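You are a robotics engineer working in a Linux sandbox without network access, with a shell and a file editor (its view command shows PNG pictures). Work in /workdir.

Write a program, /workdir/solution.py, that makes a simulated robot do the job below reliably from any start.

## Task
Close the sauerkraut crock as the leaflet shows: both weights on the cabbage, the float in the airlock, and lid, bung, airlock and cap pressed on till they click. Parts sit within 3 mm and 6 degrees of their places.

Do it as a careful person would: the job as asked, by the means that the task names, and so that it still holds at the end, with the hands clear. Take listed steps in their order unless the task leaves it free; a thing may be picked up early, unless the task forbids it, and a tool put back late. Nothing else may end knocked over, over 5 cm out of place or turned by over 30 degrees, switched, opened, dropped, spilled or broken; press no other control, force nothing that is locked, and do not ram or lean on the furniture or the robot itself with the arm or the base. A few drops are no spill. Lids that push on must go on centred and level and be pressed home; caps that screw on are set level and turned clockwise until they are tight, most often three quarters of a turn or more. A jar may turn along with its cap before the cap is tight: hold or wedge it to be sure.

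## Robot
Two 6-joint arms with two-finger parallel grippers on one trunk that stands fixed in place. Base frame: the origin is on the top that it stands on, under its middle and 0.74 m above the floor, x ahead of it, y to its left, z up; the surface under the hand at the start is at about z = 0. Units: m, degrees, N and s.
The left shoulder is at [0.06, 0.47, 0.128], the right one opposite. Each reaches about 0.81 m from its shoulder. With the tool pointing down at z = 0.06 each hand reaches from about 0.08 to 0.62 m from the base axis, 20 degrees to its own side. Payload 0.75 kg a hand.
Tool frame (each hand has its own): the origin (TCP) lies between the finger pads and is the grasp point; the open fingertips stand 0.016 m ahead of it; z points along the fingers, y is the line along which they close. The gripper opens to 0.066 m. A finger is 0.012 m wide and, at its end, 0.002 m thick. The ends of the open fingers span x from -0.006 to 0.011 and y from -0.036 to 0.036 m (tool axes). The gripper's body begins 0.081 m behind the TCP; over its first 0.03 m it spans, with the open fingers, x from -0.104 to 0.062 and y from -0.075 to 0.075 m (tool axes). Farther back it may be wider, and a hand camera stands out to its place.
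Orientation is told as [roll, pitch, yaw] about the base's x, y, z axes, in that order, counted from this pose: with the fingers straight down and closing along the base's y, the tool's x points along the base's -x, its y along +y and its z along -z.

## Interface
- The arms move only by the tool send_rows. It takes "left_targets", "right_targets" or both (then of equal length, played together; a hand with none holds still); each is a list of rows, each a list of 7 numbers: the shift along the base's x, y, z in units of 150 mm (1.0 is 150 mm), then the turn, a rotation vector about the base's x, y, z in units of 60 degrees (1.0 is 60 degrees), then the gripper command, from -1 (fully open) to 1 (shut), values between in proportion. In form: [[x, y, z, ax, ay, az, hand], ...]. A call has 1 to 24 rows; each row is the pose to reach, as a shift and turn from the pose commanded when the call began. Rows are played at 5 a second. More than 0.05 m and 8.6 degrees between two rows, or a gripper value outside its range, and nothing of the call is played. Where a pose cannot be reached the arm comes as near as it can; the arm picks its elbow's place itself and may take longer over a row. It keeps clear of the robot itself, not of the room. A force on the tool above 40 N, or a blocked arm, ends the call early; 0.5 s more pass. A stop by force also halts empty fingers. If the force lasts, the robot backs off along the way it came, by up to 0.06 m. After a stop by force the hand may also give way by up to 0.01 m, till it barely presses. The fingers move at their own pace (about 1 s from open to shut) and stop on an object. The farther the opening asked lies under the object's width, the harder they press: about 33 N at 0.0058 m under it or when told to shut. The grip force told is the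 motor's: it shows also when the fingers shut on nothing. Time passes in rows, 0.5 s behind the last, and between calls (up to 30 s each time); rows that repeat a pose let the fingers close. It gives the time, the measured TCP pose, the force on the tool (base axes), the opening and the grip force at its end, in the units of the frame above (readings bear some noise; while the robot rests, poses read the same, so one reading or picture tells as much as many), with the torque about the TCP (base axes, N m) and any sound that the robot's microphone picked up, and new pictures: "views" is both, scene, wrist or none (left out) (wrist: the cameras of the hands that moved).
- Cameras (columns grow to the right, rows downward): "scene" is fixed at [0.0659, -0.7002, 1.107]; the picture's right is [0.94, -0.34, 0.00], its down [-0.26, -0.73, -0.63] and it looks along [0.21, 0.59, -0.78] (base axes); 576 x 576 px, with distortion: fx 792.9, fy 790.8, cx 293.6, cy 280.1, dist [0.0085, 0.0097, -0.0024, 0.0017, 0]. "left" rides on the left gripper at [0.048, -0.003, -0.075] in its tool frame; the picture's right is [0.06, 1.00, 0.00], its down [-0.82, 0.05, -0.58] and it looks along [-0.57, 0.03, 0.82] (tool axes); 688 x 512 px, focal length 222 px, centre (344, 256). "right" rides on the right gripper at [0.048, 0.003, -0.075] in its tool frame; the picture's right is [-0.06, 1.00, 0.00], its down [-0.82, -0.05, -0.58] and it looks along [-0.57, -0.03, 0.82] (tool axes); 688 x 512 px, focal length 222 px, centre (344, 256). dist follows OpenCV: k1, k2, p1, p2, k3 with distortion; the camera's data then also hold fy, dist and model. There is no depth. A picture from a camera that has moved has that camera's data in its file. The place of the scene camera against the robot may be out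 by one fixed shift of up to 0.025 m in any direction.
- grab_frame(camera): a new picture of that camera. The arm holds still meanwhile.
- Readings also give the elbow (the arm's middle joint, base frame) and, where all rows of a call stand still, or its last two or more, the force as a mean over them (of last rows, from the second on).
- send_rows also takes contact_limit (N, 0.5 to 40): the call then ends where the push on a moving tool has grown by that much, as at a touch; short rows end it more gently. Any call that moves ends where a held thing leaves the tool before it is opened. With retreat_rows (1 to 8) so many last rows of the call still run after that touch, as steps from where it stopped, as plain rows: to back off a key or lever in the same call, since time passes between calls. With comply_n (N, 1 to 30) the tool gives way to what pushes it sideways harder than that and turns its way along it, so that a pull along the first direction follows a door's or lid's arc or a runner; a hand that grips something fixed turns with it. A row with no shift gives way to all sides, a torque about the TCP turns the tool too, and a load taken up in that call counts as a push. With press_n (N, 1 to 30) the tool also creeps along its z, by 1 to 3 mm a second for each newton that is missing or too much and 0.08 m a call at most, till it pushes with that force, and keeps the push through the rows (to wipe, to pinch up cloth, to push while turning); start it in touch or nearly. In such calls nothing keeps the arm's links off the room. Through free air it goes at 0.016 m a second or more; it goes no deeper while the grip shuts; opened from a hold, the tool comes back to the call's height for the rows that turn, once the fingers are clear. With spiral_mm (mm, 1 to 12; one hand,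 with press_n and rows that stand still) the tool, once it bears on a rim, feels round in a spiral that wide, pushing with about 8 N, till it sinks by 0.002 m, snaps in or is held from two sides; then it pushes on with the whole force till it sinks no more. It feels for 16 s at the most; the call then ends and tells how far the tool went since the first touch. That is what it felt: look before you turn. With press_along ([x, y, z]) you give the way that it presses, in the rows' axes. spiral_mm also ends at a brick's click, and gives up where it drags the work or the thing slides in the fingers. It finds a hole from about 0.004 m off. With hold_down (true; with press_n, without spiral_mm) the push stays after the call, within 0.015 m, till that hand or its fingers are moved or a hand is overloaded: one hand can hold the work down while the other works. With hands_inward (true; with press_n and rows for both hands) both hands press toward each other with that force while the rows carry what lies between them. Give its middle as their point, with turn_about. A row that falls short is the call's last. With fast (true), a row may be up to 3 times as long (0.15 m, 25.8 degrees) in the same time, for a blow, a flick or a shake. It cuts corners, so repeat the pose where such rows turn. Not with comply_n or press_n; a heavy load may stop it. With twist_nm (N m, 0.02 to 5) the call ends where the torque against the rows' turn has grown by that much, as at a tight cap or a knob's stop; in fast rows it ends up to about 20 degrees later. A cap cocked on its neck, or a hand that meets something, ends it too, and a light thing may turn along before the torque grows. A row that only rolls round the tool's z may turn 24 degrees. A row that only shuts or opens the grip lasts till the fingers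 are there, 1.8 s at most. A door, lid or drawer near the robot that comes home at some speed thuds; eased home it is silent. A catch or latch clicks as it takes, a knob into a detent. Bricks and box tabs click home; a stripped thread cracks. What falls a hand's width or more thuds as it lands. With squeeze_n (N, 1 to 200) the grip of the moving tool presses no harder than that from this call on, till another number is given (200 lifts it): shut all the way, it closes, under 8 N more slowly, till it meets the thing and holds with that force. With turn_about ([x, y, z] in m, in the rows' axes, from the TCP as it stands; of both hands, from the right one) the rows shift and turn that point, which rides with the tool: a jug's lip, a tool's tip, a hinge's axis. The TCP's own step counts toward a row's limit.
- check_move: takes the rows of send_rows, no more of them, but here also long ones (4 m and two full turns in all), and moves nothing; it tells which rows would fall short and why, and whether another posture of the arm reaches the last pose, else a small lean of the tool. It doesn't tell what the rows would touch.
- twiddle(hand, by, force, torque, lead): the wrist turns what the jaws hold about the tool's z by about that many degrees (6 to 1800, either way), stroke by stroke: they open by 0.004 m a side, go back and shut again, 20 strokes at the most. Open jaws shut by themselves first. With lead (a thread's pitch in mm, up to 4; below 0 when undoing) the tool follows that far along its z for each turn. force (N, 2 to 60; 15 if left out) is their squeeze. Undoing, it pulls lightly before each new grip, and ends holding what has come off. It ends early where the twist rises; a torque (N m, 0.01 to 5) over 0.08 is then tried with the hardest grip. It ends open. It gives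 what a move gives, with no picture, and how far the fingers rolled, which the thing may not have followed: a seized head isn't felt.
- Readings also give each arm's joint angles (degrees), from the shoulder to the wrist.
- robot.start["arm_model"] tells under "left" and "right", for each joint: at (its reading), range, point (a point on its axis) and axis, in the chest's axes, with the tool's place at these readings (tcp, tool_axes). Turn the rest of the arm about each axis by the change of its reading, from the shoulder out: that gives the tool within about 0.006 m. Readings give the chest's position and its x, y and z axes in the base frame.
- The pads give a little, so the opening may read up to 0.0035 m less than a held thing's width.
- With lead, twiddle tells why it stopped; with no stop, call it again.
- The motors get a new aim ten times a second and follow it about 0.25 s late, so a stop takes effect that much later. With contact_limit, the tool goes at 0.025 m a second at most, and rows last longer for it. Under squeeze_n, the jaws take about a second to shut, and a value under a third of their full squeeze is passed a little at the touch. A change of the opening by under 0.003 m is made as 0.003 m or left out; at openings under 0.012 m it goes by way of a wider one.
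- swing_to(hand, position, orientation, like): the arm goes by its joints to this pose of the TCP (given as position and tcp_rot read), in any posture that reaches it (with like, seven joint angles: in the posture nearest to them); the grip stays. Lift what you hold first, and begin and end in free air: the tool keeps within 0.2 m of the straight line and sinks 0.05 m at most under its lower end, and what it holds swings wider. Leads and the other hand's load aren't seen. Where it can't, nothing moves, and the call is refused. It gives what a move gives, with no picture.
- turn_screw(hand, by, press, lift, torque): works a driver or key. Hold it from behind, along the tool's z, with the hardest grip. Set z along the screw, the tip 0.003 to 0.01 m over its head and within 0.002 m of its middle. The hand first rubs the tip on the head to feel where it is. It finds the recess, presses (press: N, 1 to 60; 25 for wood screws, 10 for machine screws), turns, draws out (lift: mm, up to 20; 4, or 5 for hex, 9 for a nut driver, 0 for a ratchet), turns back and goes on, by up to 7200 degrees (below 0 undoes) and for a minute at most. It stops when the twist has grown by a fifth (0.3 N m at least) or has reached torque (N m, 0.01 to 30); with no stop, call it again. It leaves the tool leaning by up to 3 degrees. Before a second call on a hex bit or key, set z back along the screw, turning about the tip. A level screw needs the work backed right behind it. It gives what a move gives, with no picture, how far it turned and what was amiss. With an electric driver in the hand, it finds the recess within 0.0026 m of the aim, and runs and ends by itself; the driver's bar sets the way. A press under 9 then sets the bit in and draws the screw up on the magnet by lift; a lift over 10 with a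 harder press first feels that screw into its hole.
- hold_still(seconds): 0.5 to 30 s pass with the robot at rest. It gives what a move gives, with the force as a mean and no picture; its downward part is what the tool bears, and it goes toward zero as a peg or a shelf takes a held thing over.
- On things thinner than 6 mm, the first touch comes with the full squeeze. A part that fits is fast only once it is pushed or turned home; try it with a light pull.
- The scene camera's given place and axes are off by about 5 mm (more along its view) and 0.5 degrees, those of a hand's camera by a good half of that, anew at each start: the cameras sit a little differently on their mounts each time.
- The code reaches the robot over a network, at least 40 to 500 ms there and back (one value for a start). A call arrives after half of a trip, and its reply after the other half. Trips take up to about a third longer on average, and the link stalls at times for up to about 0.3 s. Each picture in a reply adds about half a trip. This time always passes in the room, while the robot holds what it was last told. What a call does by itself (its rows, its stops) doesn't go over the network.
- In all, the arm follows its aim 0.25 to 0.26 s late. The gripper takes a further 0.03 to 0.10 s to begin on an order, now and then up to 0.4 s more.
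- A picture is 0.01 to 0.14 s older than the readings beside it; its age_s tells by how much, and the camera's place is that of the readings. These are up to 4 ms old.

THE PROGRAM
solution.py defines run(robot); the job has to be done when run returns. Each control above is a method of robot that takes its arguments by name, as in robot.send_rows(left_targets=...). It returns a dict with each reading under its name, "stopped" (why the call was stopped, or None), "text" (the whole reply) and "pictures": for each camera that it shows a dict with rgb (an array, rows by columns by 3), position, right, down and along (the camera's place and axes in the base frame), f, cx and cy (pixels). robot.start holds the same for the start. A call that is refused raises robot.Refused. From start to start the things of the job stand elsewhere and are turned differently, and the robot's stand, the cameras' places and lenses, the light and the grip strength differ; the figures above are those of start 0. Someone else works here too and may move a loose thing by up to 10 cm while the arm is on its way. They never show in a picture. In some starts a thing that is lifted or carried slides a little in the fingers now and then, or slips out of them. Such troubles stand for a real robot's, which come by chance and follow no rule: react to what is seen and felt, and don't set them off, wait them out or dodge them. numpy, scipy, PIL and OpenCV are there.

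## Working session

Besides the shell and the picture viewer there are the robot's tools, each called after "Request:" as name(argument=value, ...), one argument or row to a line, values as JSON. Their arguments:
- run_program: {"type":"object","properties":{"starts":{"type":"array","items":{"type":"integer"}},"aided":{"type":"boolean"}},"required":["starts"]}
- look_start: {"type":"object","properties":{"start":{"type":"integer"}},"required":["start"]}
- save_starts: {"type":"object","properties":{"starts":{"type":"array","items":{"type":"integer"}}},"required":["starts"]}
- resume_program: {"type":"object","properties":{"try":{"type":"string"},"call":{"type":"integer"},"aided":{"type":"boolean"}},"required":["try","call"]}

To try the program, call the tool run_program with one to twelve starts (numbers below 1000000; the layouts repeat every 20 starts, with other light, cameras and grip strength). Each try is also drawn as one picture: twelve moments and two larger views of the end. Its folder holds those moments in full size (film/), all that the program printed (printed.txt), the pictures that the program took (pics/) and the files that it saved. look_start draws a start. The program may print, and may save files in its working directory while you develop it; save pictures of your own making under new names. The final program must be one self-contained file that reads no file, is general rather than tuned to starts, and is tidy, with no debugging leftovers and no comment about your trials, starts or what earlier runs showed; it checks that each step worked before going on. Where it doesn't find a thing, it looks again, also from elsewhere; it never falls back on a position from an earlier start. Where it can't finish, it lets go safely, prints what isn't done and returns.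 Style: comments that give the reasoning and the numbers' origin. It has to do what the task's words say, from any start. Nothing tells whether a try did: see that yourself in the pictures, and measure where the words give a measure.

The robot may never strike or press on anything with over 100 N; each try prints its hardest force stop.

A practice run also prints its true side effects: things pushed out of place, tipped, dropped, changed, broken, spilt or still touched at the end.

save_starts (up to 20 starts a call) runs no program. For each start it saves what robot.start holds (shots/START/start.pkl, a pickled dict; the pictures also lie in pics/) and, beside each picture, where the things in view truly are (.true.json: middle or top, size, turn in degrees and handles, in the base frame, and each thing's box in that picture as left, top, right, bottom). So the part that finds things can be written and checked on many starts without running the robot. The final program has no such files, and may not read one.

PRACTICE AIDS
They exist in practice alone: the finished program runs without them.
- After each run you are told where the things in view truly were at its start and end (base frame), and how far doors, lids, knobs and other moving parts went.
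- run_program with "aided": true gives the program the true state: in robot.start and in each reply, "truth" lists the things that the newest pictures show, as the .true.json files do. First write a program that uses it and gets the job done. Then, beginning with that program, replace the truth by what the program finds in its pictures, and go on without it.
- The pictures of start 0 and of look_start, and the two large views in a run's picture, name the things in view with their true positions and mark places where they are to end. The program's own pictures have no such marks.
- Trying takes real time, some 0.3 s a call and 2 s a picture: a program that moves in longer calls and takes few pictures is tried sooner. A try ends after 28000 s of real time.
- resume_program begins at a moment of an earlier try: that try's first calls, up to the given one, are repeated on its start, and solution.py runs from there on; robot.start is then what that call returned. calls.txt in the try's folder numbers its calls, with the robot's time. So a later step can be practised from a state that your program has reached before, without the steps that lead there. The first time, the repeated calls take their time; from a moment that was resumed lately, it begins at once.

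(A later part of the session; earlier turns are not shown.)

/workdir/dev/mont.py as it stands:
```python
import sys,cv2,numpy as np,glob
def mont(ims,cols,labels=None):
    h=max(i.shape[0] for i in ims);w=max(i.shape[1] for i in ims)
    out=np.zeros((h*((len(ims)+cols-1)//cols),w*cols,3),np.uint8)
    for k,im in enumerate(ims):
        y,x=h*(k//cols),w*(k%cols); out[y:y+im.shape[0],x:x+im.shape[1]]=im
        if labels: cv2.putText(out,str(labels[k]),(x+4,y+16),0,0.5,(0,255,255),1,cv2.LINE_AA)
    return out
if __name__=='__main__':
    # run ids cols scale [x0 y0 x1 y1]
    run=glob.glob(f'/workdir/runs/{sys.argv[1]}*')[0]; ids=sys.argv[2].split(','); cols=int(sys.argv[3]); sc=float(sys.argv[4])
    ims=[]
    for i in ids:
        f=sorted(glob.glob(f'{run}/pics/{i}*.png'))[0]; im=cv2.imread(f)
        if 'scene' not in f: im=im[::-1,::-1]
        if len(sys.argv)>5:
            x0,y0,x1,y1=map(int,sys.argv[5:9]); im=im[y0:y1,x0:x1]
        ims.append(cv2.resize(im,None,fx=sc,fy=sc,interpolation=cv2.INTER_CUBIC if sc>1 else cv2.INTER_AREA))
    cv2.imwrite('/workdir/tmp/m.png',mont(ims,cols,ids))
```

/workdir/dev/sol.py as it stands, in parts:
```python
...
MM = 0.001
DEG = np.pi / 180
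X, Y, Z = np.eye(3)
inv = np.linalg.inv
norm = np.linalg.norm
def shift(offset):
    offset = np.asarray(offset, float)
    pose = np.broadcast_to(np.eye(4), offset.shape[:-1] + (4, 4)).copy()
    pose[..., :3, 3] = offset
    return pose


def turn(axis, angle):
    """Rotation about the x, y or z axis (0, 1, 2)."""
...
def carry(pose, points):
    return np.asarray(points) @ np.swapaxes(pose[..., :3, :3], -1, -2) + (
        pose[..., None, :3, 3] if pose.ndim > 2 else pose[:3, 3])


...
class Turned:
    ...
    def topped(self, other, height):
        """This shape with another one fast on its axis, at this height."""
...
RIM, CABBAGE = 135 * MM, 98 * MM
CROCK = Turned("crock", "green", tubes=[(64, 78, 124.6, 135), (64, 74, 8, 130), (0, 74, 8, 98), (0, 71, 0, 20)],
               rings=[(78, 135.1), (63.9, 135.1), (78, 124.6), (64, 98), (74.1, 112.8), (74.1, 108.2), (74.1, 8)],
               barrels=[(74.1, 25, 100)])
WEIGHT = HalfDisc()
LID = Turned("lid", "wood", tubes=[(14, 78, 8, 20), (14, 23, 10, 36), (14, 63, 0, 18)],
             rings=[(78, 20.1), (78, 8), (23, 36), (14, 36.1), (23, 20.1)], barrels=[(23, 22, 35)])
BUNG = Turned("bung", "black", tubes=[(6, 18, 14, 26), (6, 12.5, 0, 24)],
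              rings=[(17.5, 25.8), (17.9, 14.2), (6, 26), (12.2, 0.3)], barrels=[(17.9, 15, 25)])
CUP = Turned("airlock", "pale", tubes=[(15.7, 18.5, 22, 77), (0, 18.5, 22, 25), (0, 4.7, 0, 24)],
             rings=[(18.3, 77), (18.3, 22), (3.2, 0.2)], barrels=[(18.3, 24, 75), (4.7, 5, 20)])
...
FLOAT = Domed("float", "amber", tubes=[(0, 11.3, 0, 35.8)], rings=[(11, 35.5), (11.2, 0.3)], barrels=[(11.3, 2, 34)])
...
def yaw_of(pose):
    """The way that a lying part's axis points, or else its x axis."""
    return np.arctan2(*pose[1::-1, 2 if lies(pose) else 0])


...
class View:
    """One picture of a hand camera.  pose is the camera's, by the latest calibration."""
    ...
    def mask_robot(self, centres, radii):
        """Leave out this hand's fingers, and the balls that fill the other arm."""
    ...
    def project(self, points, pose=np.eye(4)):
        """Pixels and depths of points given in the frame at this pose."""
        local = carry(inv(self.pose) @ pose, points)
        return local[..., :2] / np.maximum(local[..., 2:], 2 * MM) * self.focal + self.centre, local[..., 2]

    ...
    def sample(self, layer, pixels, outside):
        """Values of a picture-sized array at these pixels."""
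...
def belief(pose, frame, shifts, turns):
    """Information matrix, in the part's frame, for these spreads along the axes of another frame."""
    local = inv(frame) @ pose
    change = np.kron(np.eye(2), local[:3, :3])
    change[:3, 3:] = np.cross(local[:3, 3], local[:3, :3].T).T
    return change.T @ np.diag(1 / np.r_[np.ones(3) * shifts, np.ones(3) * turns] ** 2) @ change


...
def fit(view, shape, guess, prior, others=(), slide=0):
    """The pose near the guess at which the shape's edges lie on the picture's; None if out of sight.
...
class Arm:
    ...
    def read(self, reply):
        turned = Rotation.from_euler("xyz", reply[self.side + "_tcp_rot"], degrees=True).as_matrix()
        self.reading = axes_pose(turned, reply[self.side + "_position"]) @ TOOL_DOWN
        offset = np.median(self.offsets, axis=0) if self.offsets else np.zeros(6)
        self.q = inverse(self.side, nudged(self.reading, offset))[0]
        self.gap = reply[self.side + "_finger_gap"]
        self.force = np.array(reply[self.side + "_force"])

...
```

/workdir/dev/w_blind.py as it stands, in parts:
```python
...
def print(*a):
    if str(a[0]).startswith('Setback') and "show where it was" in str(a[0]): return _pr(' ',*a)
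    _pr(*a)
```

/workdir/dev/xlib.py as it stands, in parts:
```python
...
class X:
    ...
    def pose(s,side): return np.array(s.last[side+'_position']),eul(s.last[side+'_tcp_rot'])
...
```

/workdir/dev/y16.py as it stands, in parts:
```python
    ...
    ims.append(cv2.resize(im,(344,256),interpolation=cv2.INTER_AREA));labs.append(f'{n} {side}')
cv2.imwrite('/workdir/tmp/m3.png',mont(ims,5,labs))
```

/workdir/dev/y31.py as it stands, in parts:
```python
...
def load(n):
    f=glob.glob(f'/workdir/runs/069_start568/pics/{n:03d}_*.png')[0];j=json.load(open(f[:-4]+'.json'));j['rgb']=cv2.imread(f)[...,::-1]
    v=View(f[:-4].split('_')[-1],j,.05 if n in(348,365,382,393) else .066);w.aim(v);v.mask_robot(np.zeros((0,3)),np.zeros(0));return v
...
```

```bash
cd /workdir/dev && cmp final_v13.py ../solution.py && cmp ../solution.py ../runs/074_start739/solution.py && cmp ../solution.py ../runs/073_start720/solution.py && echo "solution.py is the tested file"
cat > y33.py <<'EOF'
# evidence: the last close look at the open crock, at the uncapped airlock, and at the cap
import glob,json,cv2,numpy as np
from mont import mont
from sol import *
C={720:(0.341,0.085),721:(0.27,-0.017),722:(0.193,0.019),723:(0.178,0.088),724:(0.33,0.027),725:(0.214,-0.028),726:(0.197,-0.115),727:(0.25,-0.009),728:(0.384,0.287),729:(0.342,0.058),
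730:(0.266,0.075),731:(0.31,-0.018),732:(0.292,-0.023),733:(0.22,-0.06),734:(0.182,-0.097),735:(0.32,0.044),736:(0.308,-0.076),737:(0.478,-0.013),738:(0.414,0.117),739:(0.359,-0.086)}
ims=[[],[],[]];labs=[[],[],[]]
def crop(v,im,c,z,R):
    p,d=v.project(np.array([[*c,z]]));r=v.focal*R/d[0]
    M=np.array([[-130/r,0,130+130/r*p[0,0]],[0,-130/r,130+130/r*p[0,1]]])
    return cv2.warpAffine(im,M,(260,260),flags=cv2.INTER_CUBIC)
def frac(im,kind,rad):
    b,g,r=np.moveaxis(np.log(cv2.GaussianBlur(im.astype(np.float32),(0,0),1.5)+4),-1,0)
    yy,xx=np.mgrid[:260,:260];m=np.hypot(xx-130,yy-130)<rad
    return {'clay':(r-g>.33)&(r-g<.7)&(g-b<.55),'amber':(g-b>.9)&(r-g<.6),'red':r-g>.7}[kind][m].mean()
for s,c in C.items():
    rows=[]
    for f in sorted(glob.glob(f'/workdir/runs/07[34]_start{s}/pics/*.png')):
        if 'scene' in f: continue
        j=json.load(open(f[:-4]+'.json'));im=cv2.imread(f);j['rgb']=im[...,::-1]
        v=View(f[:-4].split('_')[-1],j,.066);t=v.read_tool[:3,3]
        if norm(t[:2]-c)<.06: rows.append((int(f.split('/')[-1][:3]),v,im))
    w=[x for x in [(n,crop(v,im,c,.118,.085)) for n,v,im in rows if v.read_tool[2,3]<.2] if frac(x[1],'clay',70)>.5]
    a=[x for x in [(n,crop(v,im,c,.22,.04)) for n,v,im in rows] if frac(x[1],'amber',70)>.12 and frac(x[1],'red',100)<.02]
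    n,v,im=rows[-1]
    for k,x in enumerate([w[-1] if w else None,a[-1] if a else None,(n,crop(v,im,c,.22,.05))]):
        x=x or (0,np.zeros((260,260,3),np.uint8))
        ims[k].append(x[1] if k==0 else cv2.resize(x[1],(195,195),interpolation=cv2.INTER_AREA));labs[k].append(f'{s}:{x[0]}')
cv2.imwrite('/workdir/tmp/m.png',mont(ims[0],5,labs[0]));cv2.imwrite('/workdir/tmp/m2.png',mont(ims[1]+ims[2],8,labs[1]+labs[2]))
EOF
python y33.py; ls -la /workdir/tmp/m.png /workdir/tmp/m2.png; cat /workdir/runs/07[34]_*/printed.txt | cut -c1-60 | sed 's/row [0-9]*.*//' | sort | uniq -c
```

```text
solution.py is the tested file
-rw-r--r-- 1 agent agent 1914477 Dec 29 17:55 /workdir/tmp/m.png
-rw-r--r-- 1 agent agent 2045068 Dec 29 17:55 /workdir/tmp/m2.png
      1 Setback: the airlock doesn't show where it was
      1 Setback: the bung doesn't show where it was
      1 Setback: the fingers met something beside the airlock
      1 Setback: the float doesn't show where it was
      3 Setback: the left arm was stopped: stopped in 
      1 Setback: the lid doesn't show where it was
      1 Setback: the right arm was stopped: stopped in 
      1 Setback: the weight doesn't go all the way in
      3 Setback: the weight doesn't show where it was
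     20 The crock is closed.
```

View /workdir/tmp/m.png

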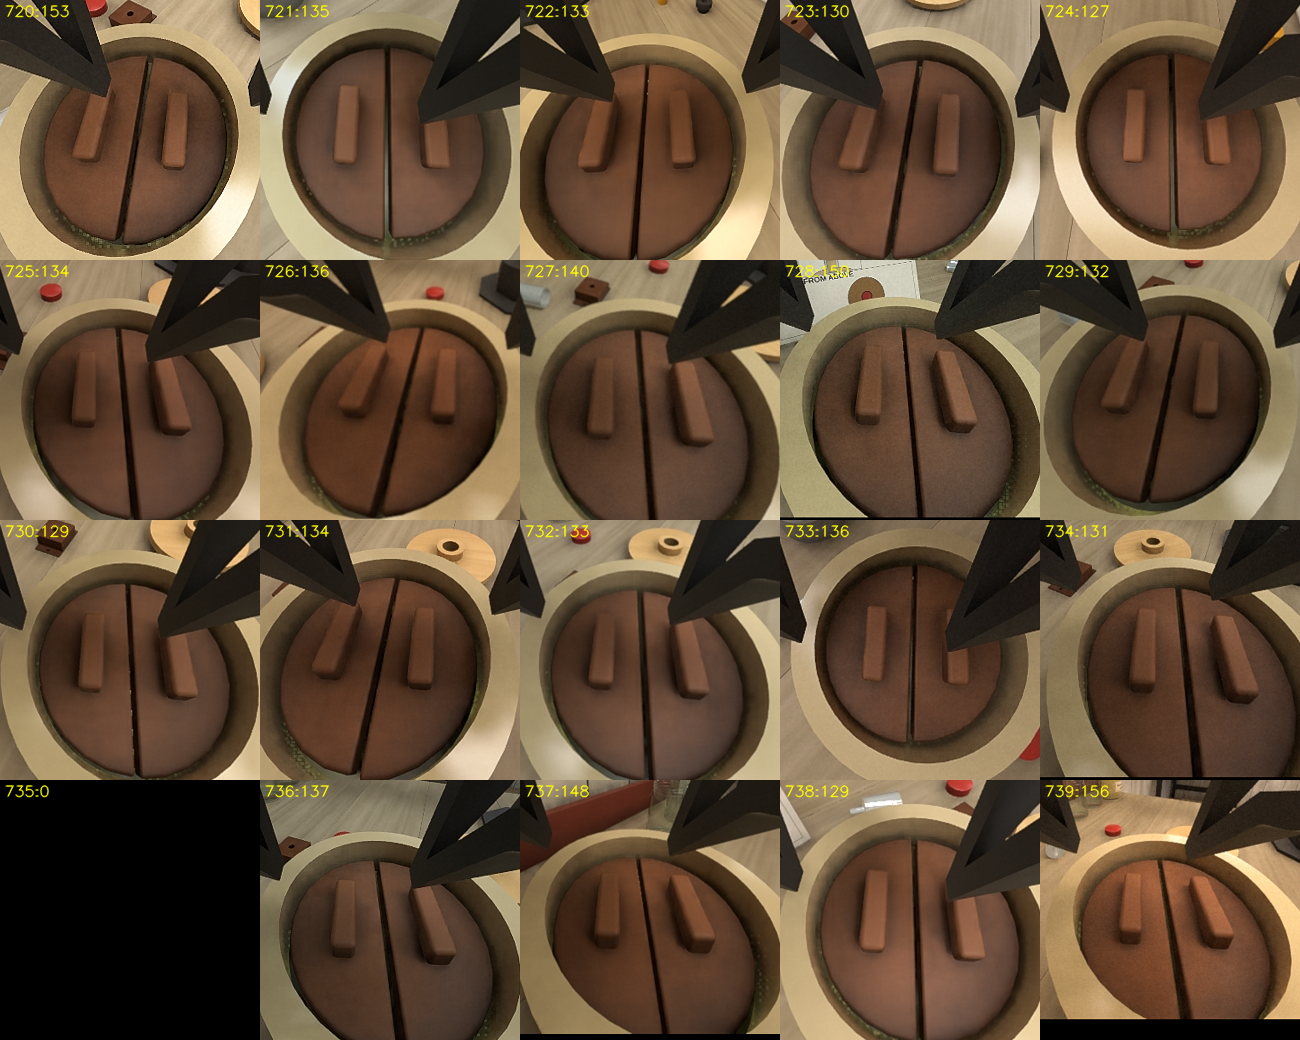

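View /workdir/tmp/m2.png

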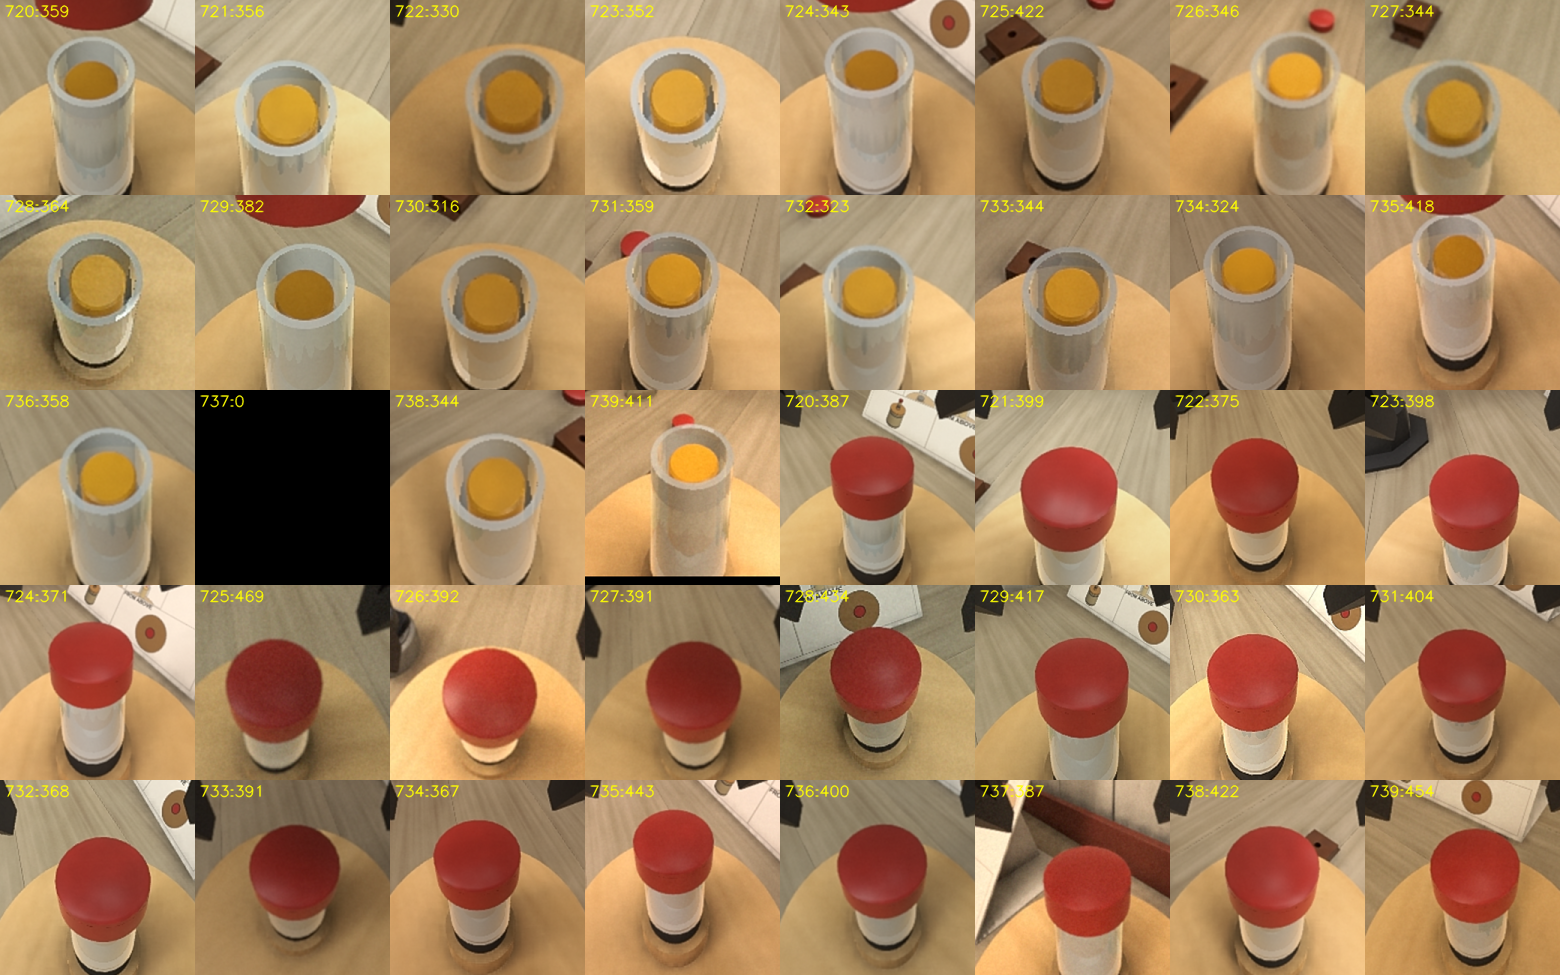

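```bash
cd /workdir/dev && cat > y34.py <<'EOF'
# measure the hidden parts against the crock / airlock in the same picture
import glob,json,cv2,numpy as np
from mont import mont
from sol import *
src=open('y33.py').read();exec(src[src.index('C={'):src.index('ims=')]);exec(src[src.index('def crop'):src.index('def frac')])
WF={720:153,721:135,722:133,723:130,724:127,725:134,726:136,727:140,728:158,729:132,730:129,731:134,732:133,733:136,734:131,736:137,737:148,738:129,739:156}
TF={720:(-1,-2),722:(0,0),723:(0,-1),724:(0,0),725:(1,-1),726:(0,-1),727:(-1,-2),729:(-1,0),730:(-1,-1),731:(0,-1),732:(0,0),733:(0,-1),735:(1,-1),739:(0,0)}
FULL=CROCK.topped(LID,.127).topped(BUNG,.149).topped(CUP,.153)
def load(f):
    j=json.load(open(f[:-4]+'.json'));im=cv2.imread(f);j['rgb']=im[...,::-1];v=View(f[:-4].split('_')[-1],j,.066);v.mask_robot(np.zeros((0,3)),np.zeros(0));return int(f.split('/')[-1][:3]),v,im
def free(v,shape,c,others=()):
    best=None
    for dx,dy in [(0,0),(8,0),(-8,0),(0,8),(0,-8),(8,8),(-8,8),(8,-8),(-8,-8)]:
        g=shift([c[0]+dx*MM,c[1]+dy*MM,0]);r=fit(v,shape,g,belief(g,shift(carry(g,Z*shape.height)),.01,4*DEG),others,15)
        for _ in range(2): r=r and fit(v,shape,r.pose,belief(r.pose,shift(carry(r.pose,Z*shape.height)),.004,2*DEG),others,4)
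        if r and (not best or r.support>best.support): best=r
    return best
extra=[];labs=[]
for s,c in C.items():
    rows=[load(f) for f in sorted(glob.glob(f'/workdir/runs/07[34]_start{s}/pics/*.png')) if 'scene' not in f and int(f.split('/')[-1][:3])>60]
    rows=[r for r in rows if norm(r[1].read_tool[:2,3]-c)<.06]
    low=[r for r in rows if r[1].read_tool[2,3]<.2]
    # the look after letting go of the second weight is the lowest-lying last one before the lid
    n,v,im=min(rows,key=lambda r:abs(r[0]-WF[s])) if s in WF else [r for r in rows if r[1].read_tool[2,3]<.183 and r[0]<215][-1]
    if s==735: extra.append(crop(v,im,c,.118,.085));labs.append(f'{s}:{n}')
    k=free(v,CROCK,c);out=f'{s} crock sup {k.support:.2f}'
    cand=[]
    for a in np.arange(0,360,6)*DEG:
        g=k.pose@shift(Z*CABBAGE)@turn(2,a);r=fit(v,WEIGHT,g,belief(g,g,(2*MM,2*MM,.5*MM),(1*DEG,1*DEG,3*DEG)),[(CROCK,k.pose)],0)
        if r: cand.append((r.support*r.seen,a,r))
    tot=[cand[i][0]+cand[(i+len(cand)//2)%len(cand)][0] for i in range(len(cand))];i=int(np.argmax(tot))
    ws=[inv(k.pose)@cand[j%len(cand)][2].pose for j in (i,i+len(cand)//2)]
    ya=[yaw_of(w) for w in ws];d=(ya[1]-ya[0])%(2*np.pi)-np.pi
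    offs=[norm(carry(w,WEIGHT.middle)-carry(shift(Z*CABBAGE)@turn(2,ya[0]+d/2+np.pi*j),WEIGHT.middle))*1e3 for j,w in enumerate(ws)]
    out+=f' | weights off {offs[0]:.1f} {offs[1]:.1f} mm, between {d/DEG:.1f} deg'
    best=None
    for n,v,im in rows[-6:-1]:
        k=free(v,FULL,c)
        if not k or k.support<.6: continue
        g=k.pose@shift(Z*.189);r=fit(v,FLOAT,g,belief(g,g,(3*MM,3*MM,.2*MM),.3*DEG),[(FULL,k.pose)],5)
        px=v.project(Z[None]*.0358,g)[0];b,gg,rr=np.log(v.sample(im,px,0)[0]+4.)
        if r and gg-b>.8 and rr-gg<.6 and (not best or r.support>best[0]): best=r.support,n,(inv(k.pose)@r.pose)[:2,3]*1e3,v,im
    if best:
        out+=f' | float frame {best[1]} sup {best[0]:.2f} off {norm(best[2]):.1f} mm (truth {norm(TF[s]):.1f})' if s in TF else f' | float frame {best[1]} sup {best[0]:.2f} off {norm(best[2]):.1f} mm (not listed)'
        if s==737: extra.append(crop(best[3],best[4],c,.22,.04));labs.append(f'{s}:{best[1]}')
    print(out,flush=True)
cv2.imwrite('/workdir/tmp/m3.png',mont(extra,2,labs))
EOF
time python y34.py
```

```text
720 crock sup 0.80 | weights off 1.0 1.0 mm, between -0.1 deg | float frame 359 sup 0.90 off 2.2 mm (truth 2.2)
721 crock sup 0.76 | weights off 0.8 1.7 mm, between 1.4 deg | float frame 372 sup 0.96 off 0.7 mm (not listed)
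722 crock sup 0.77 | weights off 2.5 1.6 mm, between 0.4 deg | float frame 330 sup 0.96 off 0.7 mm (truth 0.0)
723 crock sup 0.76 | weights off 1.2 1.8 mm, between 0.4 deg | float frame 371 sup 0.92 off 0.8 mm (truth 1.0)
724 crock sup 0.74 | weights off 1.1 1.4 mm, between 0.5 deg | float frame 324 sup 0.92 off 0.8 mm (truth 0.0)
725 crock sup 0.75 | weights off 1.3 2.5 mm, between -3.0 deg | float frame 422 sup 0.86 off 0.2 mm (truth 1.4)
726 crock sup 0.72 | weights off 0.8 1.8 mm, between 0.2 deg | float frame 346 sup 0.92 off 0.4 mm (truth 1.0)
727 crock sup 0.73 | weights off 1.1 1.3 mm, between -2.7 deg | float frame 344 sup 0.79 off 2.0 mm (truth 2.2)
728 crock sup 0.74 | weights off 0.9 1.4 mm, between 0.1 deg | float frame 364 sup 0.96 off 1.3 mm (not listed)
729 crock sup 0.73 | weights off 1.5 1.3 mm, between 0.2 deg | float frame 382 sup 0.91 off 1.5 mm (truth 1.0)
730 crock sup 0.75 | weights off 2.2 1.0 mm, between -0.0 deg | float frame 334 sup 1.00 off 1.1 mm (truth 1.4)
731 crock sup 0.74 | weights off 1.4 1.7 mm, between -0.5 deg | float frame 359 sup 1.00 off 0.9 mm (truth 1.0)
732 crock sup 0.76 | weights off 0.4 1.5 mm, between -3.2 deg | float frame 323 sup 0.89 off 0.7 mm (truth 0.0)
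733 crock sup 0.67 | weights off 1.3 2.5 mm, between -0.1 deg | float frame 344 sup 0.93 off 1.5 mm (truth 1.0)
734 crock sup 0.71 | weights off 2.0 1.2 mm, between 1.6 deg | float frame 324 sup 0.96 off 0.2 mm (not listed)
735 crock sup 0.80 | weights off 2.3 2.0 mm, between 2.5 deg | float frame 418 sup 0.96 off 2.5 mm (truth 1.4)
736 crock sup 0.73 | weights off 0.5 1.4 mm, between 3.4 deg | float frame 358 sup 0.82 off 0.7 mm (not listed)
737 crock sup 0.75 | weights off 2.0 3.3 mm, between 1.8 deg | float frame 339 sup 1.00 off 3.2 mm (not listed)
738 crock sup 0.74 | weights off 1.0 0.9 mm, between -2.3 deg | float frame 344 sup 0.93 off 0.5 mm (not listed)
739 crock sup 0.47 | weights off 2.4 3.9 mm, between 0.2 deg | float frame 431 sup 0.90 off 1.2 mm (truth 0.0)
real	3m36.782s
user	3m36.151s
sys	0m0.402s
```

```bash
cd /workdir; ls; cmp solution.py dev/final_v13.py && echo same; wc solution.py; cat dev/y34.py
```

```text
dev
pics
runs
shots
solution.py
start0
tmp
same
  1969  13455 106154 solution.py
# measure the hidden parts against the crock / airlock in the same picture
import glob,json,cv2,numpy as np
from mont import mont
from sol import *
src=open('y33.py').read();exec(src[src.index('C={'):src.index('ims=')]);exec(src[src.index('def crop'):src.index('def frac')])
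WF={720:153,721:135,722:133,723:130,724:127,725:134,726:136,727:140,728:158,729:132,730:129,731:134,732:133,733:136,734:131,736:137,737:148,738:129,739:156}
TF={720:(-1,-2),722:(0,0),723:(0,-1),724:(0,0),725:(1,-1),726:(0,-1),727:(-1,-2),729:(-1,0),730:(-1,-1),731:(0,-1),732:(0,0),733:(0,-1),735:(1,-1),739:(0,0)}
FULL=CROCK.topped(LID,.127).topped(BUNG,.149).topped(CUP,.153)
def load(f):
    j=json.load(open(f[:-4]+'.json'));im=cv2.imread(f);j['rgb']=im[...,::-1];v=View(f[:-4].split('_')[-1],j,.066);v.mask_robot(np.zeros((0,3)),np.zeros(0));return int(f.split('/')[-1][:3]),v,im
def free(v,shape,c,others=()):
    best=None
    for dx,dy in [(0,0),(8,0),(-8,0),(0,8),(0,-8),(8,8),(-8,8),(8,-8),(-8,-8)]:
        g=shift([c[0]+dx*MM,c[1]+dy*MM,0]);r=fit(v,shape,g,belief(g,shift(carry(g,Z*shape.height)),.01,4*DEG),others,15)
        for _ in range(2): r=r and fit(v,shape,r.pose,belief(r.pose,shift(carry(r.pose,Z*shape.height)),.004,2*DEG),others,4)
        if r and (not best or r.support>best.support): best=r
    return best
extra=[];labs=[]
for s,c in C.items():
    rows=[load(f) for f in sorted(glob.glob(f'/workdir/runs/07[34]_start{s}/pics/*.png')) if 'scene' not in f and int(f.split('/')[-1][:3])>60]
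    rows=[r for r in rows if norm(r[1].read_tool[:2,3]-c)<.06]
    low=[r for r in rows if r[1].read_tool[2,3]<.2]
    # the look after letting go of the second weight is the lowest-lying last one before the lid
    n,v,im=min(rows,key=lambda r:abs(r[0]-WF[s])) if s in WF else [r for r in rows if r[1].read_tool[2,3]<.183 and r[0]<215][-1]
    if s==735: extra.append(crop(v,im,c,.118,.085));labs.append(f'{s}:{n}')
    k=free(v,CROCK,c);out=f'{s} crock sup {k.support:.2f}'
    cand=[]
    for a in np.arange(0,360,6)*DEG:
        g=k.pose@shift(Z*CABBAGE)@turn(2,a);r=fit(v,WEIGHT,g,belief(g,g,(2*MM,2*MM,.5*MM),(1*DEG,1*DEG,3*DEG)),[(CROCK,k.pose)],0)
        if r: cand.append((r.support*r.seen,a,r))
    tot=[cand[i][0]+cand[(i+len(cand)//2)%len(cand)][0] for i in range(len(cand))];i=int(np.argmax(tot))
    ws=[inv(k.pose)@cand[j%len(cand)][2].pose for j in (i,i+len(cand)//2)]
    ya=[yaw_of(w) for w in ws];d=(ya[1]-ya[0])%(2*np.pi)-np.pi
    offs=[norm(carry(w,WEIGHT.middle)-carry(shift(Z*CABBAGE)@turn(2,ya[0]+d/2+np.pi*j),WEIGHT.middle))*1e3 for j,w in enumerate(ws)]
    out+=f' | weights off {offs[0]:.1f} {offs[1]:.1f} mm, between {d/DEG:.1f} deg'
    best=None
    for n,v,im in rows[-6:-1]:
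        k=free(v,FULL,c)
        if not k or k.support<.6: continue
        g=k.pose@shift(Z*.189);r=fit(v,FLOAT,g,belief(g,g,(3*MM,3*MM,.2*MM),.3*DEG),[(FULL,k.pose)],5)
        px=v.project(Z[None]*.0358,g)[0];b,gg,rr=np.log(v.sample(im,px,0)[0]+4.)
        if r and gg-b>.8 and rr-gg<.6 and (not best or r.support>best[0]): best=r.support,n,(inv(k.pose)@r.pose)[:2,3]*1e3,v,im
    if best:
        out+=f' | float frame {best[1]} sup {best[0]:.2f} off {norm(best[2]):.1f} mm (truth {norm(TF[s]):.1f})' if s in TF else f' | float frame {best[1]} sup {best[0]:.2f} off {norm(best[2]):.1f} mm (not listed)'
        if s==737: extra.append(crop(best[3],best[4],c,.22,.04));labs.append(f'{s}:{best[1]}')
    print(out,flush=True)
cv2.imwrite('/workdir/tmp/m3.png',mont(extra,2,labs))
```

View /workdir/tmp/m3.png

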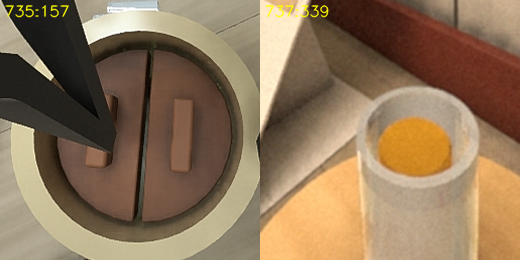

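Request:
run_program(
  starts=[740,741,742,743,744,745,746,747,748,749],
)

```text
start 740: the program ran to its end; ended at 636 s after 344 calls; force stops 0; side effects: none; picture: runs/075_start740/film.png
truly, at the start (base frame, m): sauerkraut crock middle [0.341, 0.085, 0.068], turned 61.0 degrees; crock weight middle [0.341, 0.34, 0.016], turned 21.0 degrees; crock weight middle [0.481, 0.449, 0.016], turned -11.0 degrees; airlock float middle [0.205, 0.469, 0.018], turned -35.0 degrees; crock lid middle [0.29, -0.219, 0.018], turned 116.0 degrees; rubber bung middle [0.361, 0.486, 0.013], turned -116.0 degrees; airlock cup middle [0.5, 0.171, 0.019], turned 73.0 degrees; airlock cap middle [0.568, -0.052, 0.008], turned -35.0 degrees; leaflet middle [0.69, 0.278, 0.133], turned -84.0 degrees
truly, at the end (base frame, m): sauerkraut crock middle [0.341, 0.085, 0.068], turned 61.0 degrees; airlock float middle [0.341, 0.084, 0.207], turned -104.0 degrees; crock lid middle [0.341, 0.085, 0.145], turned -33.0 degrees; rubber bung middle [0.341, 0.085, 0.162], turned -166.0 degrees; airlock cup middle [0.341, 0.085, 0.192], turned 120.0 degrees; airlock cap middle [0.341, 0.085, 0.226], turned 4.0 degrees; canning jar middle [0.7, -0.47, 0.083], turned -77.0 degrees
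Setback: the float doesn't show where it was
The crock is closed.

start 741: the program ran to its end; ended at 644 s after 358 calls; force stops 0; side effects: none; picture: runs/075_start741/film.png
truly, at the start (base frame, m): sauerkraut crock middle [0.27, -0.017, 0.068], turned -96.0 degrees; crock weight middle [0.158, 0.263, 0.016], turned -49.0 degrees; crock weight middle [0.381, 0.202, 0.016], turned -50.0 degrees; airlock float middle [0.467, 0.056, 0.018], turned 6.0 degrees; crock lid middle [0.255, -0.289, 0.018], turned 30.0 degrees; rubber bung middle [0.213, 0.371, 0.013], turned -44.0 degrees; airlock cup middle [0.452, -0.017, 0.019], turned -152.0 degrees; airlock cap middle [0.56, 0.063, 0.008], turned 166.0 degrees
truly, at the end (base frame, m): sauerkraut crock middle [0.27, -0.017, 0.068], turned -96.0 degrees; crock lid middle [0.27, -0.017, 0.145], turned 41.0 degrees; rubber bung middle [0.27, -0.017, 0.162], turned 146.0 degrees; airlock cup middle [0.27, -0.017, 0.192], turned -98.0 degrees; airlock cap middle [0.27, -0.017, 0.226], turned 126.0 degrees; leaflet middle [0.667, 0.36, 0.133], turned -88.0 degrees; canning jar middle [0.7, -0.52, 0.083], turned -77.0 degrees
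The crock is closed.

start 742: the program ran to its end; ended at 616 s after 378 calls; force stops 0; side effects: none; picture: runs/075_start742/film.png
truly, at the start (base frame, m): sauerkraut crock middle [0.193, 0.019, 0.068], turned 139.0 degrees; crock weight middle [0.434, 0.137, 0.016], turned 179.0 degrees; crock weight middle [0.394, -0.021, 0.016], turned 180.0 degrees; airlock float middle [0.315, 0.347, 0.018], turned -90.0 degrees; crock lid middle [0.31, -0.225, 0.018], turned -150.0 degrees; rubber bung middle [0.388, 0.278, 0.013], turned -162.0 degrees; airlock cup middle [0.569, -0.031, 0.019], turned 68.0 degrees; airlock cap middle [0.527, -0.308, 0.008], turned 157.0 degrees; leaflet middle [0.633, 0.245, 0.133], turned -88.0 degrees
truly, at the end (base frame, m): sauerkraut crock middle [0.193, 0.019, 0.068], turned 139.0 degrees; airlock float middle [0.193, 0.018, 0.207], turned -140.0 degrees; crock lid middle [0.193, 0.019, 0.145], turned -118.0 degrees; rubber bung middle [0.193, 0.019, 0.162], turned 154.0 degrees; airlock cup middle [0.193, 0.019, 0.192], turned -103.0 degrees; airlock cap middle [0.193, 0.019, 0.226], turned -145.0 degrees; leaflet middle [0.633, 0.245, 0.133], turned -88.0 degrees; canning jar middle [0.7, -0.52, 0.083], turned -77.0 degrees
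The crock is closed.

start 743: the program ran to its end; ended at 580 s after 346 calls; force stops 0; side effects: none; picture: runs/075_start743/film.png
truly, at the start (base frame, m): sauerkraut crock middle [0.178, 0.088, 0.068], turned 77.0 degrees; crock weight middle [0.26, 0.29, 0.016], turned -89.0 degrees; crock weight middle [0.357, 0.145, 0.016], turned 175.0 degrees; airlock float middle [0.403, 0.334, 0.018], turned 122.0 degrees; crock lid middle [0.243, -0.232, 0.018], turned 137.0 degrees; rubber bung middle [0.34, 0.221, 0.013], turned 10.0 degrees; airlock cup middle [0.608, 0.036, 0.019], turned 151.0 degrees; airlock cap middle [0.508, -0.253, 0.008], turned -171.0 degrees; mason jar middle [0.65, -0.24, 0.063], turned -99.0 degrees; leaflet middle [0.633, 0.354, 0.133], turned -85.0 degrees
truly, at the end (base frame, m): sauerkraut crock middle [0.178, 0.088, 0.068], turned 77.0 degrees; airlock float middle [0.178, 0.087, 0.207], turned 74.0 degrees; crock lid middle [0.178, 0.088, 0.145], turned 153.0 degrees; rubber bung middle [0.178, 0.088, 0.162], turned -17.0 degrees; airlock cup middle [0.178, 0.088, 0.192], turned -175.0 degrees; airlock cap middle [0.178, 0.088, 0.226], turned -122.0 degrees; leaflet middle [0.633, 0.354, 0.133], turned -85.0 degrees; canning jar middle [0.65, -0.47, 0.083], turned -77.0 degrees; mason jar middle [0.662, -0.35, 0.063], turned -88.0 degrees
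The crock is closed.

start 744: the program ran to its end; ended at 610 s after 346 calls; force stops 0; side effects: none; picture: runs/075_start744/film.png
truly, at the start (base frame, m): sauerkraut crock middle [0.33, 0.027, 0.068], turned 93.0 degrees; crock weight middle [0.255, 0.352, 0.016], turned -55.0 degrees; crock weight middle [0.343, 0.228, 0.016], turned -10.0 degrees; airlock float middle [0.476, 0.178, 0.018], turned 129.0 degrees; crock lid middle [0.236, -0.205, 0.018], turned -124.0 degrees; rubber bung middle [0.174, -0.002, 0.013], turned 107.0 degrees; airlock cup middle [0.434, -0.35, 0.019], turned -71.0 degrees; mason jar middle [0.65, -0.34, 0.063], turned -99.0 degrees
truly, at the end (base frame, m): sauerkraut crock middle [0.33, 0.027, 0.068], turned 93.0 degrees; airlock float middle [0.331, 0.027, 0.207], turned 97.0 degrees; crock lid middle [0.33, 0.027, 0.145], turned -124.0 degrees; rubber bung middle [0.33, 0.027, 0.162], turned 98.0 degrees; airlock cup middle [0.33, 0.027, 0.192], turned -110.0 degrees; airlock cap middle [0.33, 0.027, 0.226], turned 50.0 degrees; canning jar middle [0.65, -0.57, 0.083], turned -77.0 degrees; mason jar middle [0.662, -0.45, 0.063], turned -88.0 degrees; mason jar middle [0.65, -0.34, 0.063], turned -99.0 degrees; leaflet middle [0.635, 0.276, 0.133], turned -91.0 degrees
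Setback: the float doesn't show where it was
The crock is closed.

start 745: the program ran to its end; ended at 636 s after 334 calls; force stops 0; side effects: none; picture: runs/075_start745/film.png
truly, at the start (base frame, m): sauerkraut crock middle [0.214, -0.028, 0.068], turned 102.0 degrees; crock weight middle [0.163, 0.198, 0.016], turned -136.0 degrees; crock weight middle [0.303, 0.23, 0.016], turned 121.0 degrees; airlock float middle [0.412, 0.247, 0.018], turned 37.0 degrees; crock lid middle [0.1, -0.273, 0.018], turned -104.0 degrees; rubber bung middle [0.266, 0.367, 0.013], turned -29.0 degrees; airlock cup middle [0.353, 0.095, 0.019], turned 88.0 degrees; airlock cap middle [0.365, -0.251, 0.008], turned 169.0 degrees; leaflet middle [0.585, 0.292, 0.133], turned -84.0 degrees; mason jar middle [0.6, -0.29, 0.063], turned -99.0 degrees; mason jar middle [0.612, -0.4, 0.063], turned -88.0 degrees
truly, at the end (base frame, m): sauerkraut crock middle [0.214, -0.028, 0.068], turned 102.0 degrees; airlock float middle [0.214, -0.029, 0.207], turned 0.0 degrees; crock lid middle [0.214, -0.028, 0.145], turned -6.0 degrees; rubber bung middle [0.214, -0.028, 0.162], turned -75.0 degrees; airlock cup middle [0.214, -0.028, 0.192], turned 108.0 degrees; airlock cap middle [0.214, -0.028, 0.226], turned -164.0 degrees; canning jar middle [0.6, -0.52, 0.083], turned -77.0 degrees; leaflet middle [0.585, 0.292, 0.133], turned -84.0 degrees; mason jar middle [0.612, -0.4, 0.063], turned -88.0 degrees; mason jar middle [0.6, -0.29, 0.063], turned -99.0 degrees
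The crock is closed.

start 746: the program ran to its end; ended at 612 s after 340 calls; force stops 0; side effects: none; picture: runs/075_start746/film.png
truly, at the start (base frame, m): sauerkraut crock middle [0.197, -0.115, 0.068], turned 8.0 degrees; crock weight middle [0.262, 0.123, 0.016], turned -159.0 degrees; crock weight middle [0.396, 0.298, 0.016], turned 32.0 degrees; airlock float middle [0.216, 0.296, 0.018], turned -71.0 degrees; crock lid middle [0.504, -0.1, 0.018], turned -88.0 degrees; rubber bung middle [0.41, 0.147, 0.013], turned 26.0 degrees; airlock cup middle [0.351, -0.008, 0.019], turned 129.0 degrees; airlock cap middle [0.262, -0.404, 0.008], turned 9.0 degrees; leaflet middle [0.591, 0.225, 0.133], turned -93.0 degrees; mason jar middle [0.6, -0.39, 0.063], turned -99.0 degrees
truly, at the end (base frame, m): sauerkraut crock middle [0.197, -0.115, 0.068], turned 8.0 degrees; airlock float middle [0.196, -0.116, 0.207], turned 138.0 degrees; crock lid middle [0.197, -0.115, 0.145], turned -57.0 degrees; rubber bung middle [0.197, -0.115, 0.162], turned -4.0 degrees; airlock cup middle [0.197, -0.115, 0.192], turned -121.0 degrees; airlock cap middle [0.197, -0.115, 0.226], turned 97.0 degrees; mason jar middle [0.6, -0.39, 0.063], turned -99.0 degrees; mason jar middle [0.612, -0.5, 0.063], turned -88.0 degrees; canning jar middle [0.6, -0.62, 0.083], turned -77.0 degrees; leaflet middle [0.591, 0.225, 0.133], turned -93.0 degrees
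The crock is closed.

start 747: the program ran to its end; ended at 591 s after 345 calls; force stops 0; side effects: none; picture: runs/075_start747/film.png
truly, at the start (base frame, m): sauerkraut crock middle [0.25, -0.009, 0.068], turned 88.0 degrees; crock weight middle [0.091, 0.176, 0.016], turned 110.0 degrees; crock weight middle [0.247, 0.158, 0.016], turned -89.0 degrees; airlock float middle [0.313, 0.348, 0.018], turned 78.0 degrees; crock lid middle [0.127, -0.258, 0.018], turned 152.0 degrees; rubber bung middle [0.404, 0.103, 0.013], turned -37.0 degrees; airlock cup middle [0.49, -0.147, 0.019], turned 9.0 degrees; airlock cap middle [0.3, -0.357, 0.008], turned 121.0 degrees; leaflet middle [0.565, 0.197, 0.133], turned -86.0 degrees; mason jar middle [0.6, -0.39, 0.063], turned -99.0 degrees; mason jar middle [0.612, -0.5, 0.063], turned -88.0 degrees; canning jar middle [0.6, -0.62, 0.083], turned -77.0 degrees
truly, at the end (base frame, m): sauerkraut crock middle [0.25, -0.009, 0.068], turned 88.0 degrees; airlock float middle [0.25, -0.009, 0.207], turned 38.0 degrees; crock lid middle [0.25, -0.009, 0.145], turned 154.0 degrees; rubber bung middle [0.25, -0.009, 0.162], turned -56.0 degrees; airlock cup middle [0.25, -0.009, 0.192], turned -109.0 degrees; airlock cap middle [0.25, -0.009, 0.226], turned 178.0 degrees; mason jar middle [0.6, -0.39, 0.063], turned -99.0 degrees; mason jar middle [0.612, -0.5, 0.063], turned -88.0 degrees; canning jar middle [0.6, -0.62, 0.083], turned -77.0 degrees; leaflet middle [0.565, 0.197, 0.133], turned -86.0 degrees
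The crock is closed.

start 748: the program ran to its end; ended at 878 s after 461 calls; force stops 0; side effects: none; picture: runs/075_start748/film.png
truly, at the start (base frame, m): sauerkraut crock middle [0.384, 0.288, 0.068], turned 9.0 degrees; crock weight middle [0.404, 0.476, 0.016], turned -137.0 degrees; crock weight middle [0.422, 0.037, 0.016], turned 179.0 degrees; airlock float middle [0.186, 0.329, 0.018], turned 172.0 degrees; crock lid middle [0.271, -0.227, 0.018], turned 114.0 degrees; rubber bung middle [0.31, 0.11, 0.013], turned 156.0 degrees; airlock cup middle [0.649, -0.094, 0.019], turned -128.0 degrees; airlock cap middle [0.482, -0.25, 0.008], turned -82.0 degrees
truly, at the end (base frame, m): sauerkraut crock middle [0.383, 0.287, 0.068], turned 9.0 degrees; crock lid middle [0.383, 0.287, 0.145], turned 54.0 degrees; rubber bung middle [0.383, 0.287, 0.162], turned -111.0 degrees; airlock cup middle [0.383, 0.287, 0.192], turned 145.0 degrees; airlock cap middle [0.383, 0.287, 0.226], turned 82.0 degrees; leaflet middle [0.661, 0.323, 0.133], turned -92.0 degrees; canning jar middle [0.7, -0.52, 0.083], turned -77.0 degrees
Setback: the left arm was stopped: stopped in row 4 (left hand): the held thing left the tool; the commanded pose is now the measured one
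Setback: the left arm was stopped: stopped in row 7 (left hand): the held thing left the tool; the commanded pose is now the measured one
The crock is closed.

start 749: the program ran to its end; ended at 630 s after 365 calls; force stops 0; side effects: none; picture: runs/075_start749/film.png
truly, at the start (base frame, m): sauerkraut crock middle [0.342, 0.058, 0.068], turned -137.0 degrees; crock weight middle [0.422, 0.485, 0.016], turned 19.0 degrees; crock weight middle [0.433, 0.272, 0.016], turned 138.0 degrees; airlock float middle [0.243, 0.302, 0.018], turned 48.0 degrees; crock lid middle [0.205, -0.252, 0.018], turned -166.0 degrees; rubber bung middle [0.3, 0.303, 0.013], turned 153.0 degrees; airlock cup middle [0.544, -0.005, 0.019], turned 177.0 degrees; airlock cap middle [0.478, -0.235, 0.008], turned -173.0 degrees
truly, at the end (base frame, m): sauerkraut crock middle [0.342, 0.058, 0.068], turned -137.0 degrees; airlock float middle [0.342, 0.057, 0.207], turned 39.0 degrees; crock lid middle [0.342, 0.058, 0.145], turned 43.0 degrees; rubber bung middle [0.342, 0.058, 0.162], turned 124.0 degrees; airlock cup middle [0.342, 0.058, 0.192], turned -165.0 degrees; airlock cap middle [0.342, 0.058, 0.226], turned 107.0 degrees; canning jar middle [0.7, -0.52, 0.083], turned -77.0 degrees; leaflet middle [0.709, 0.335, 0.133], turned -89.0 degrees
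The crock is closed.
```

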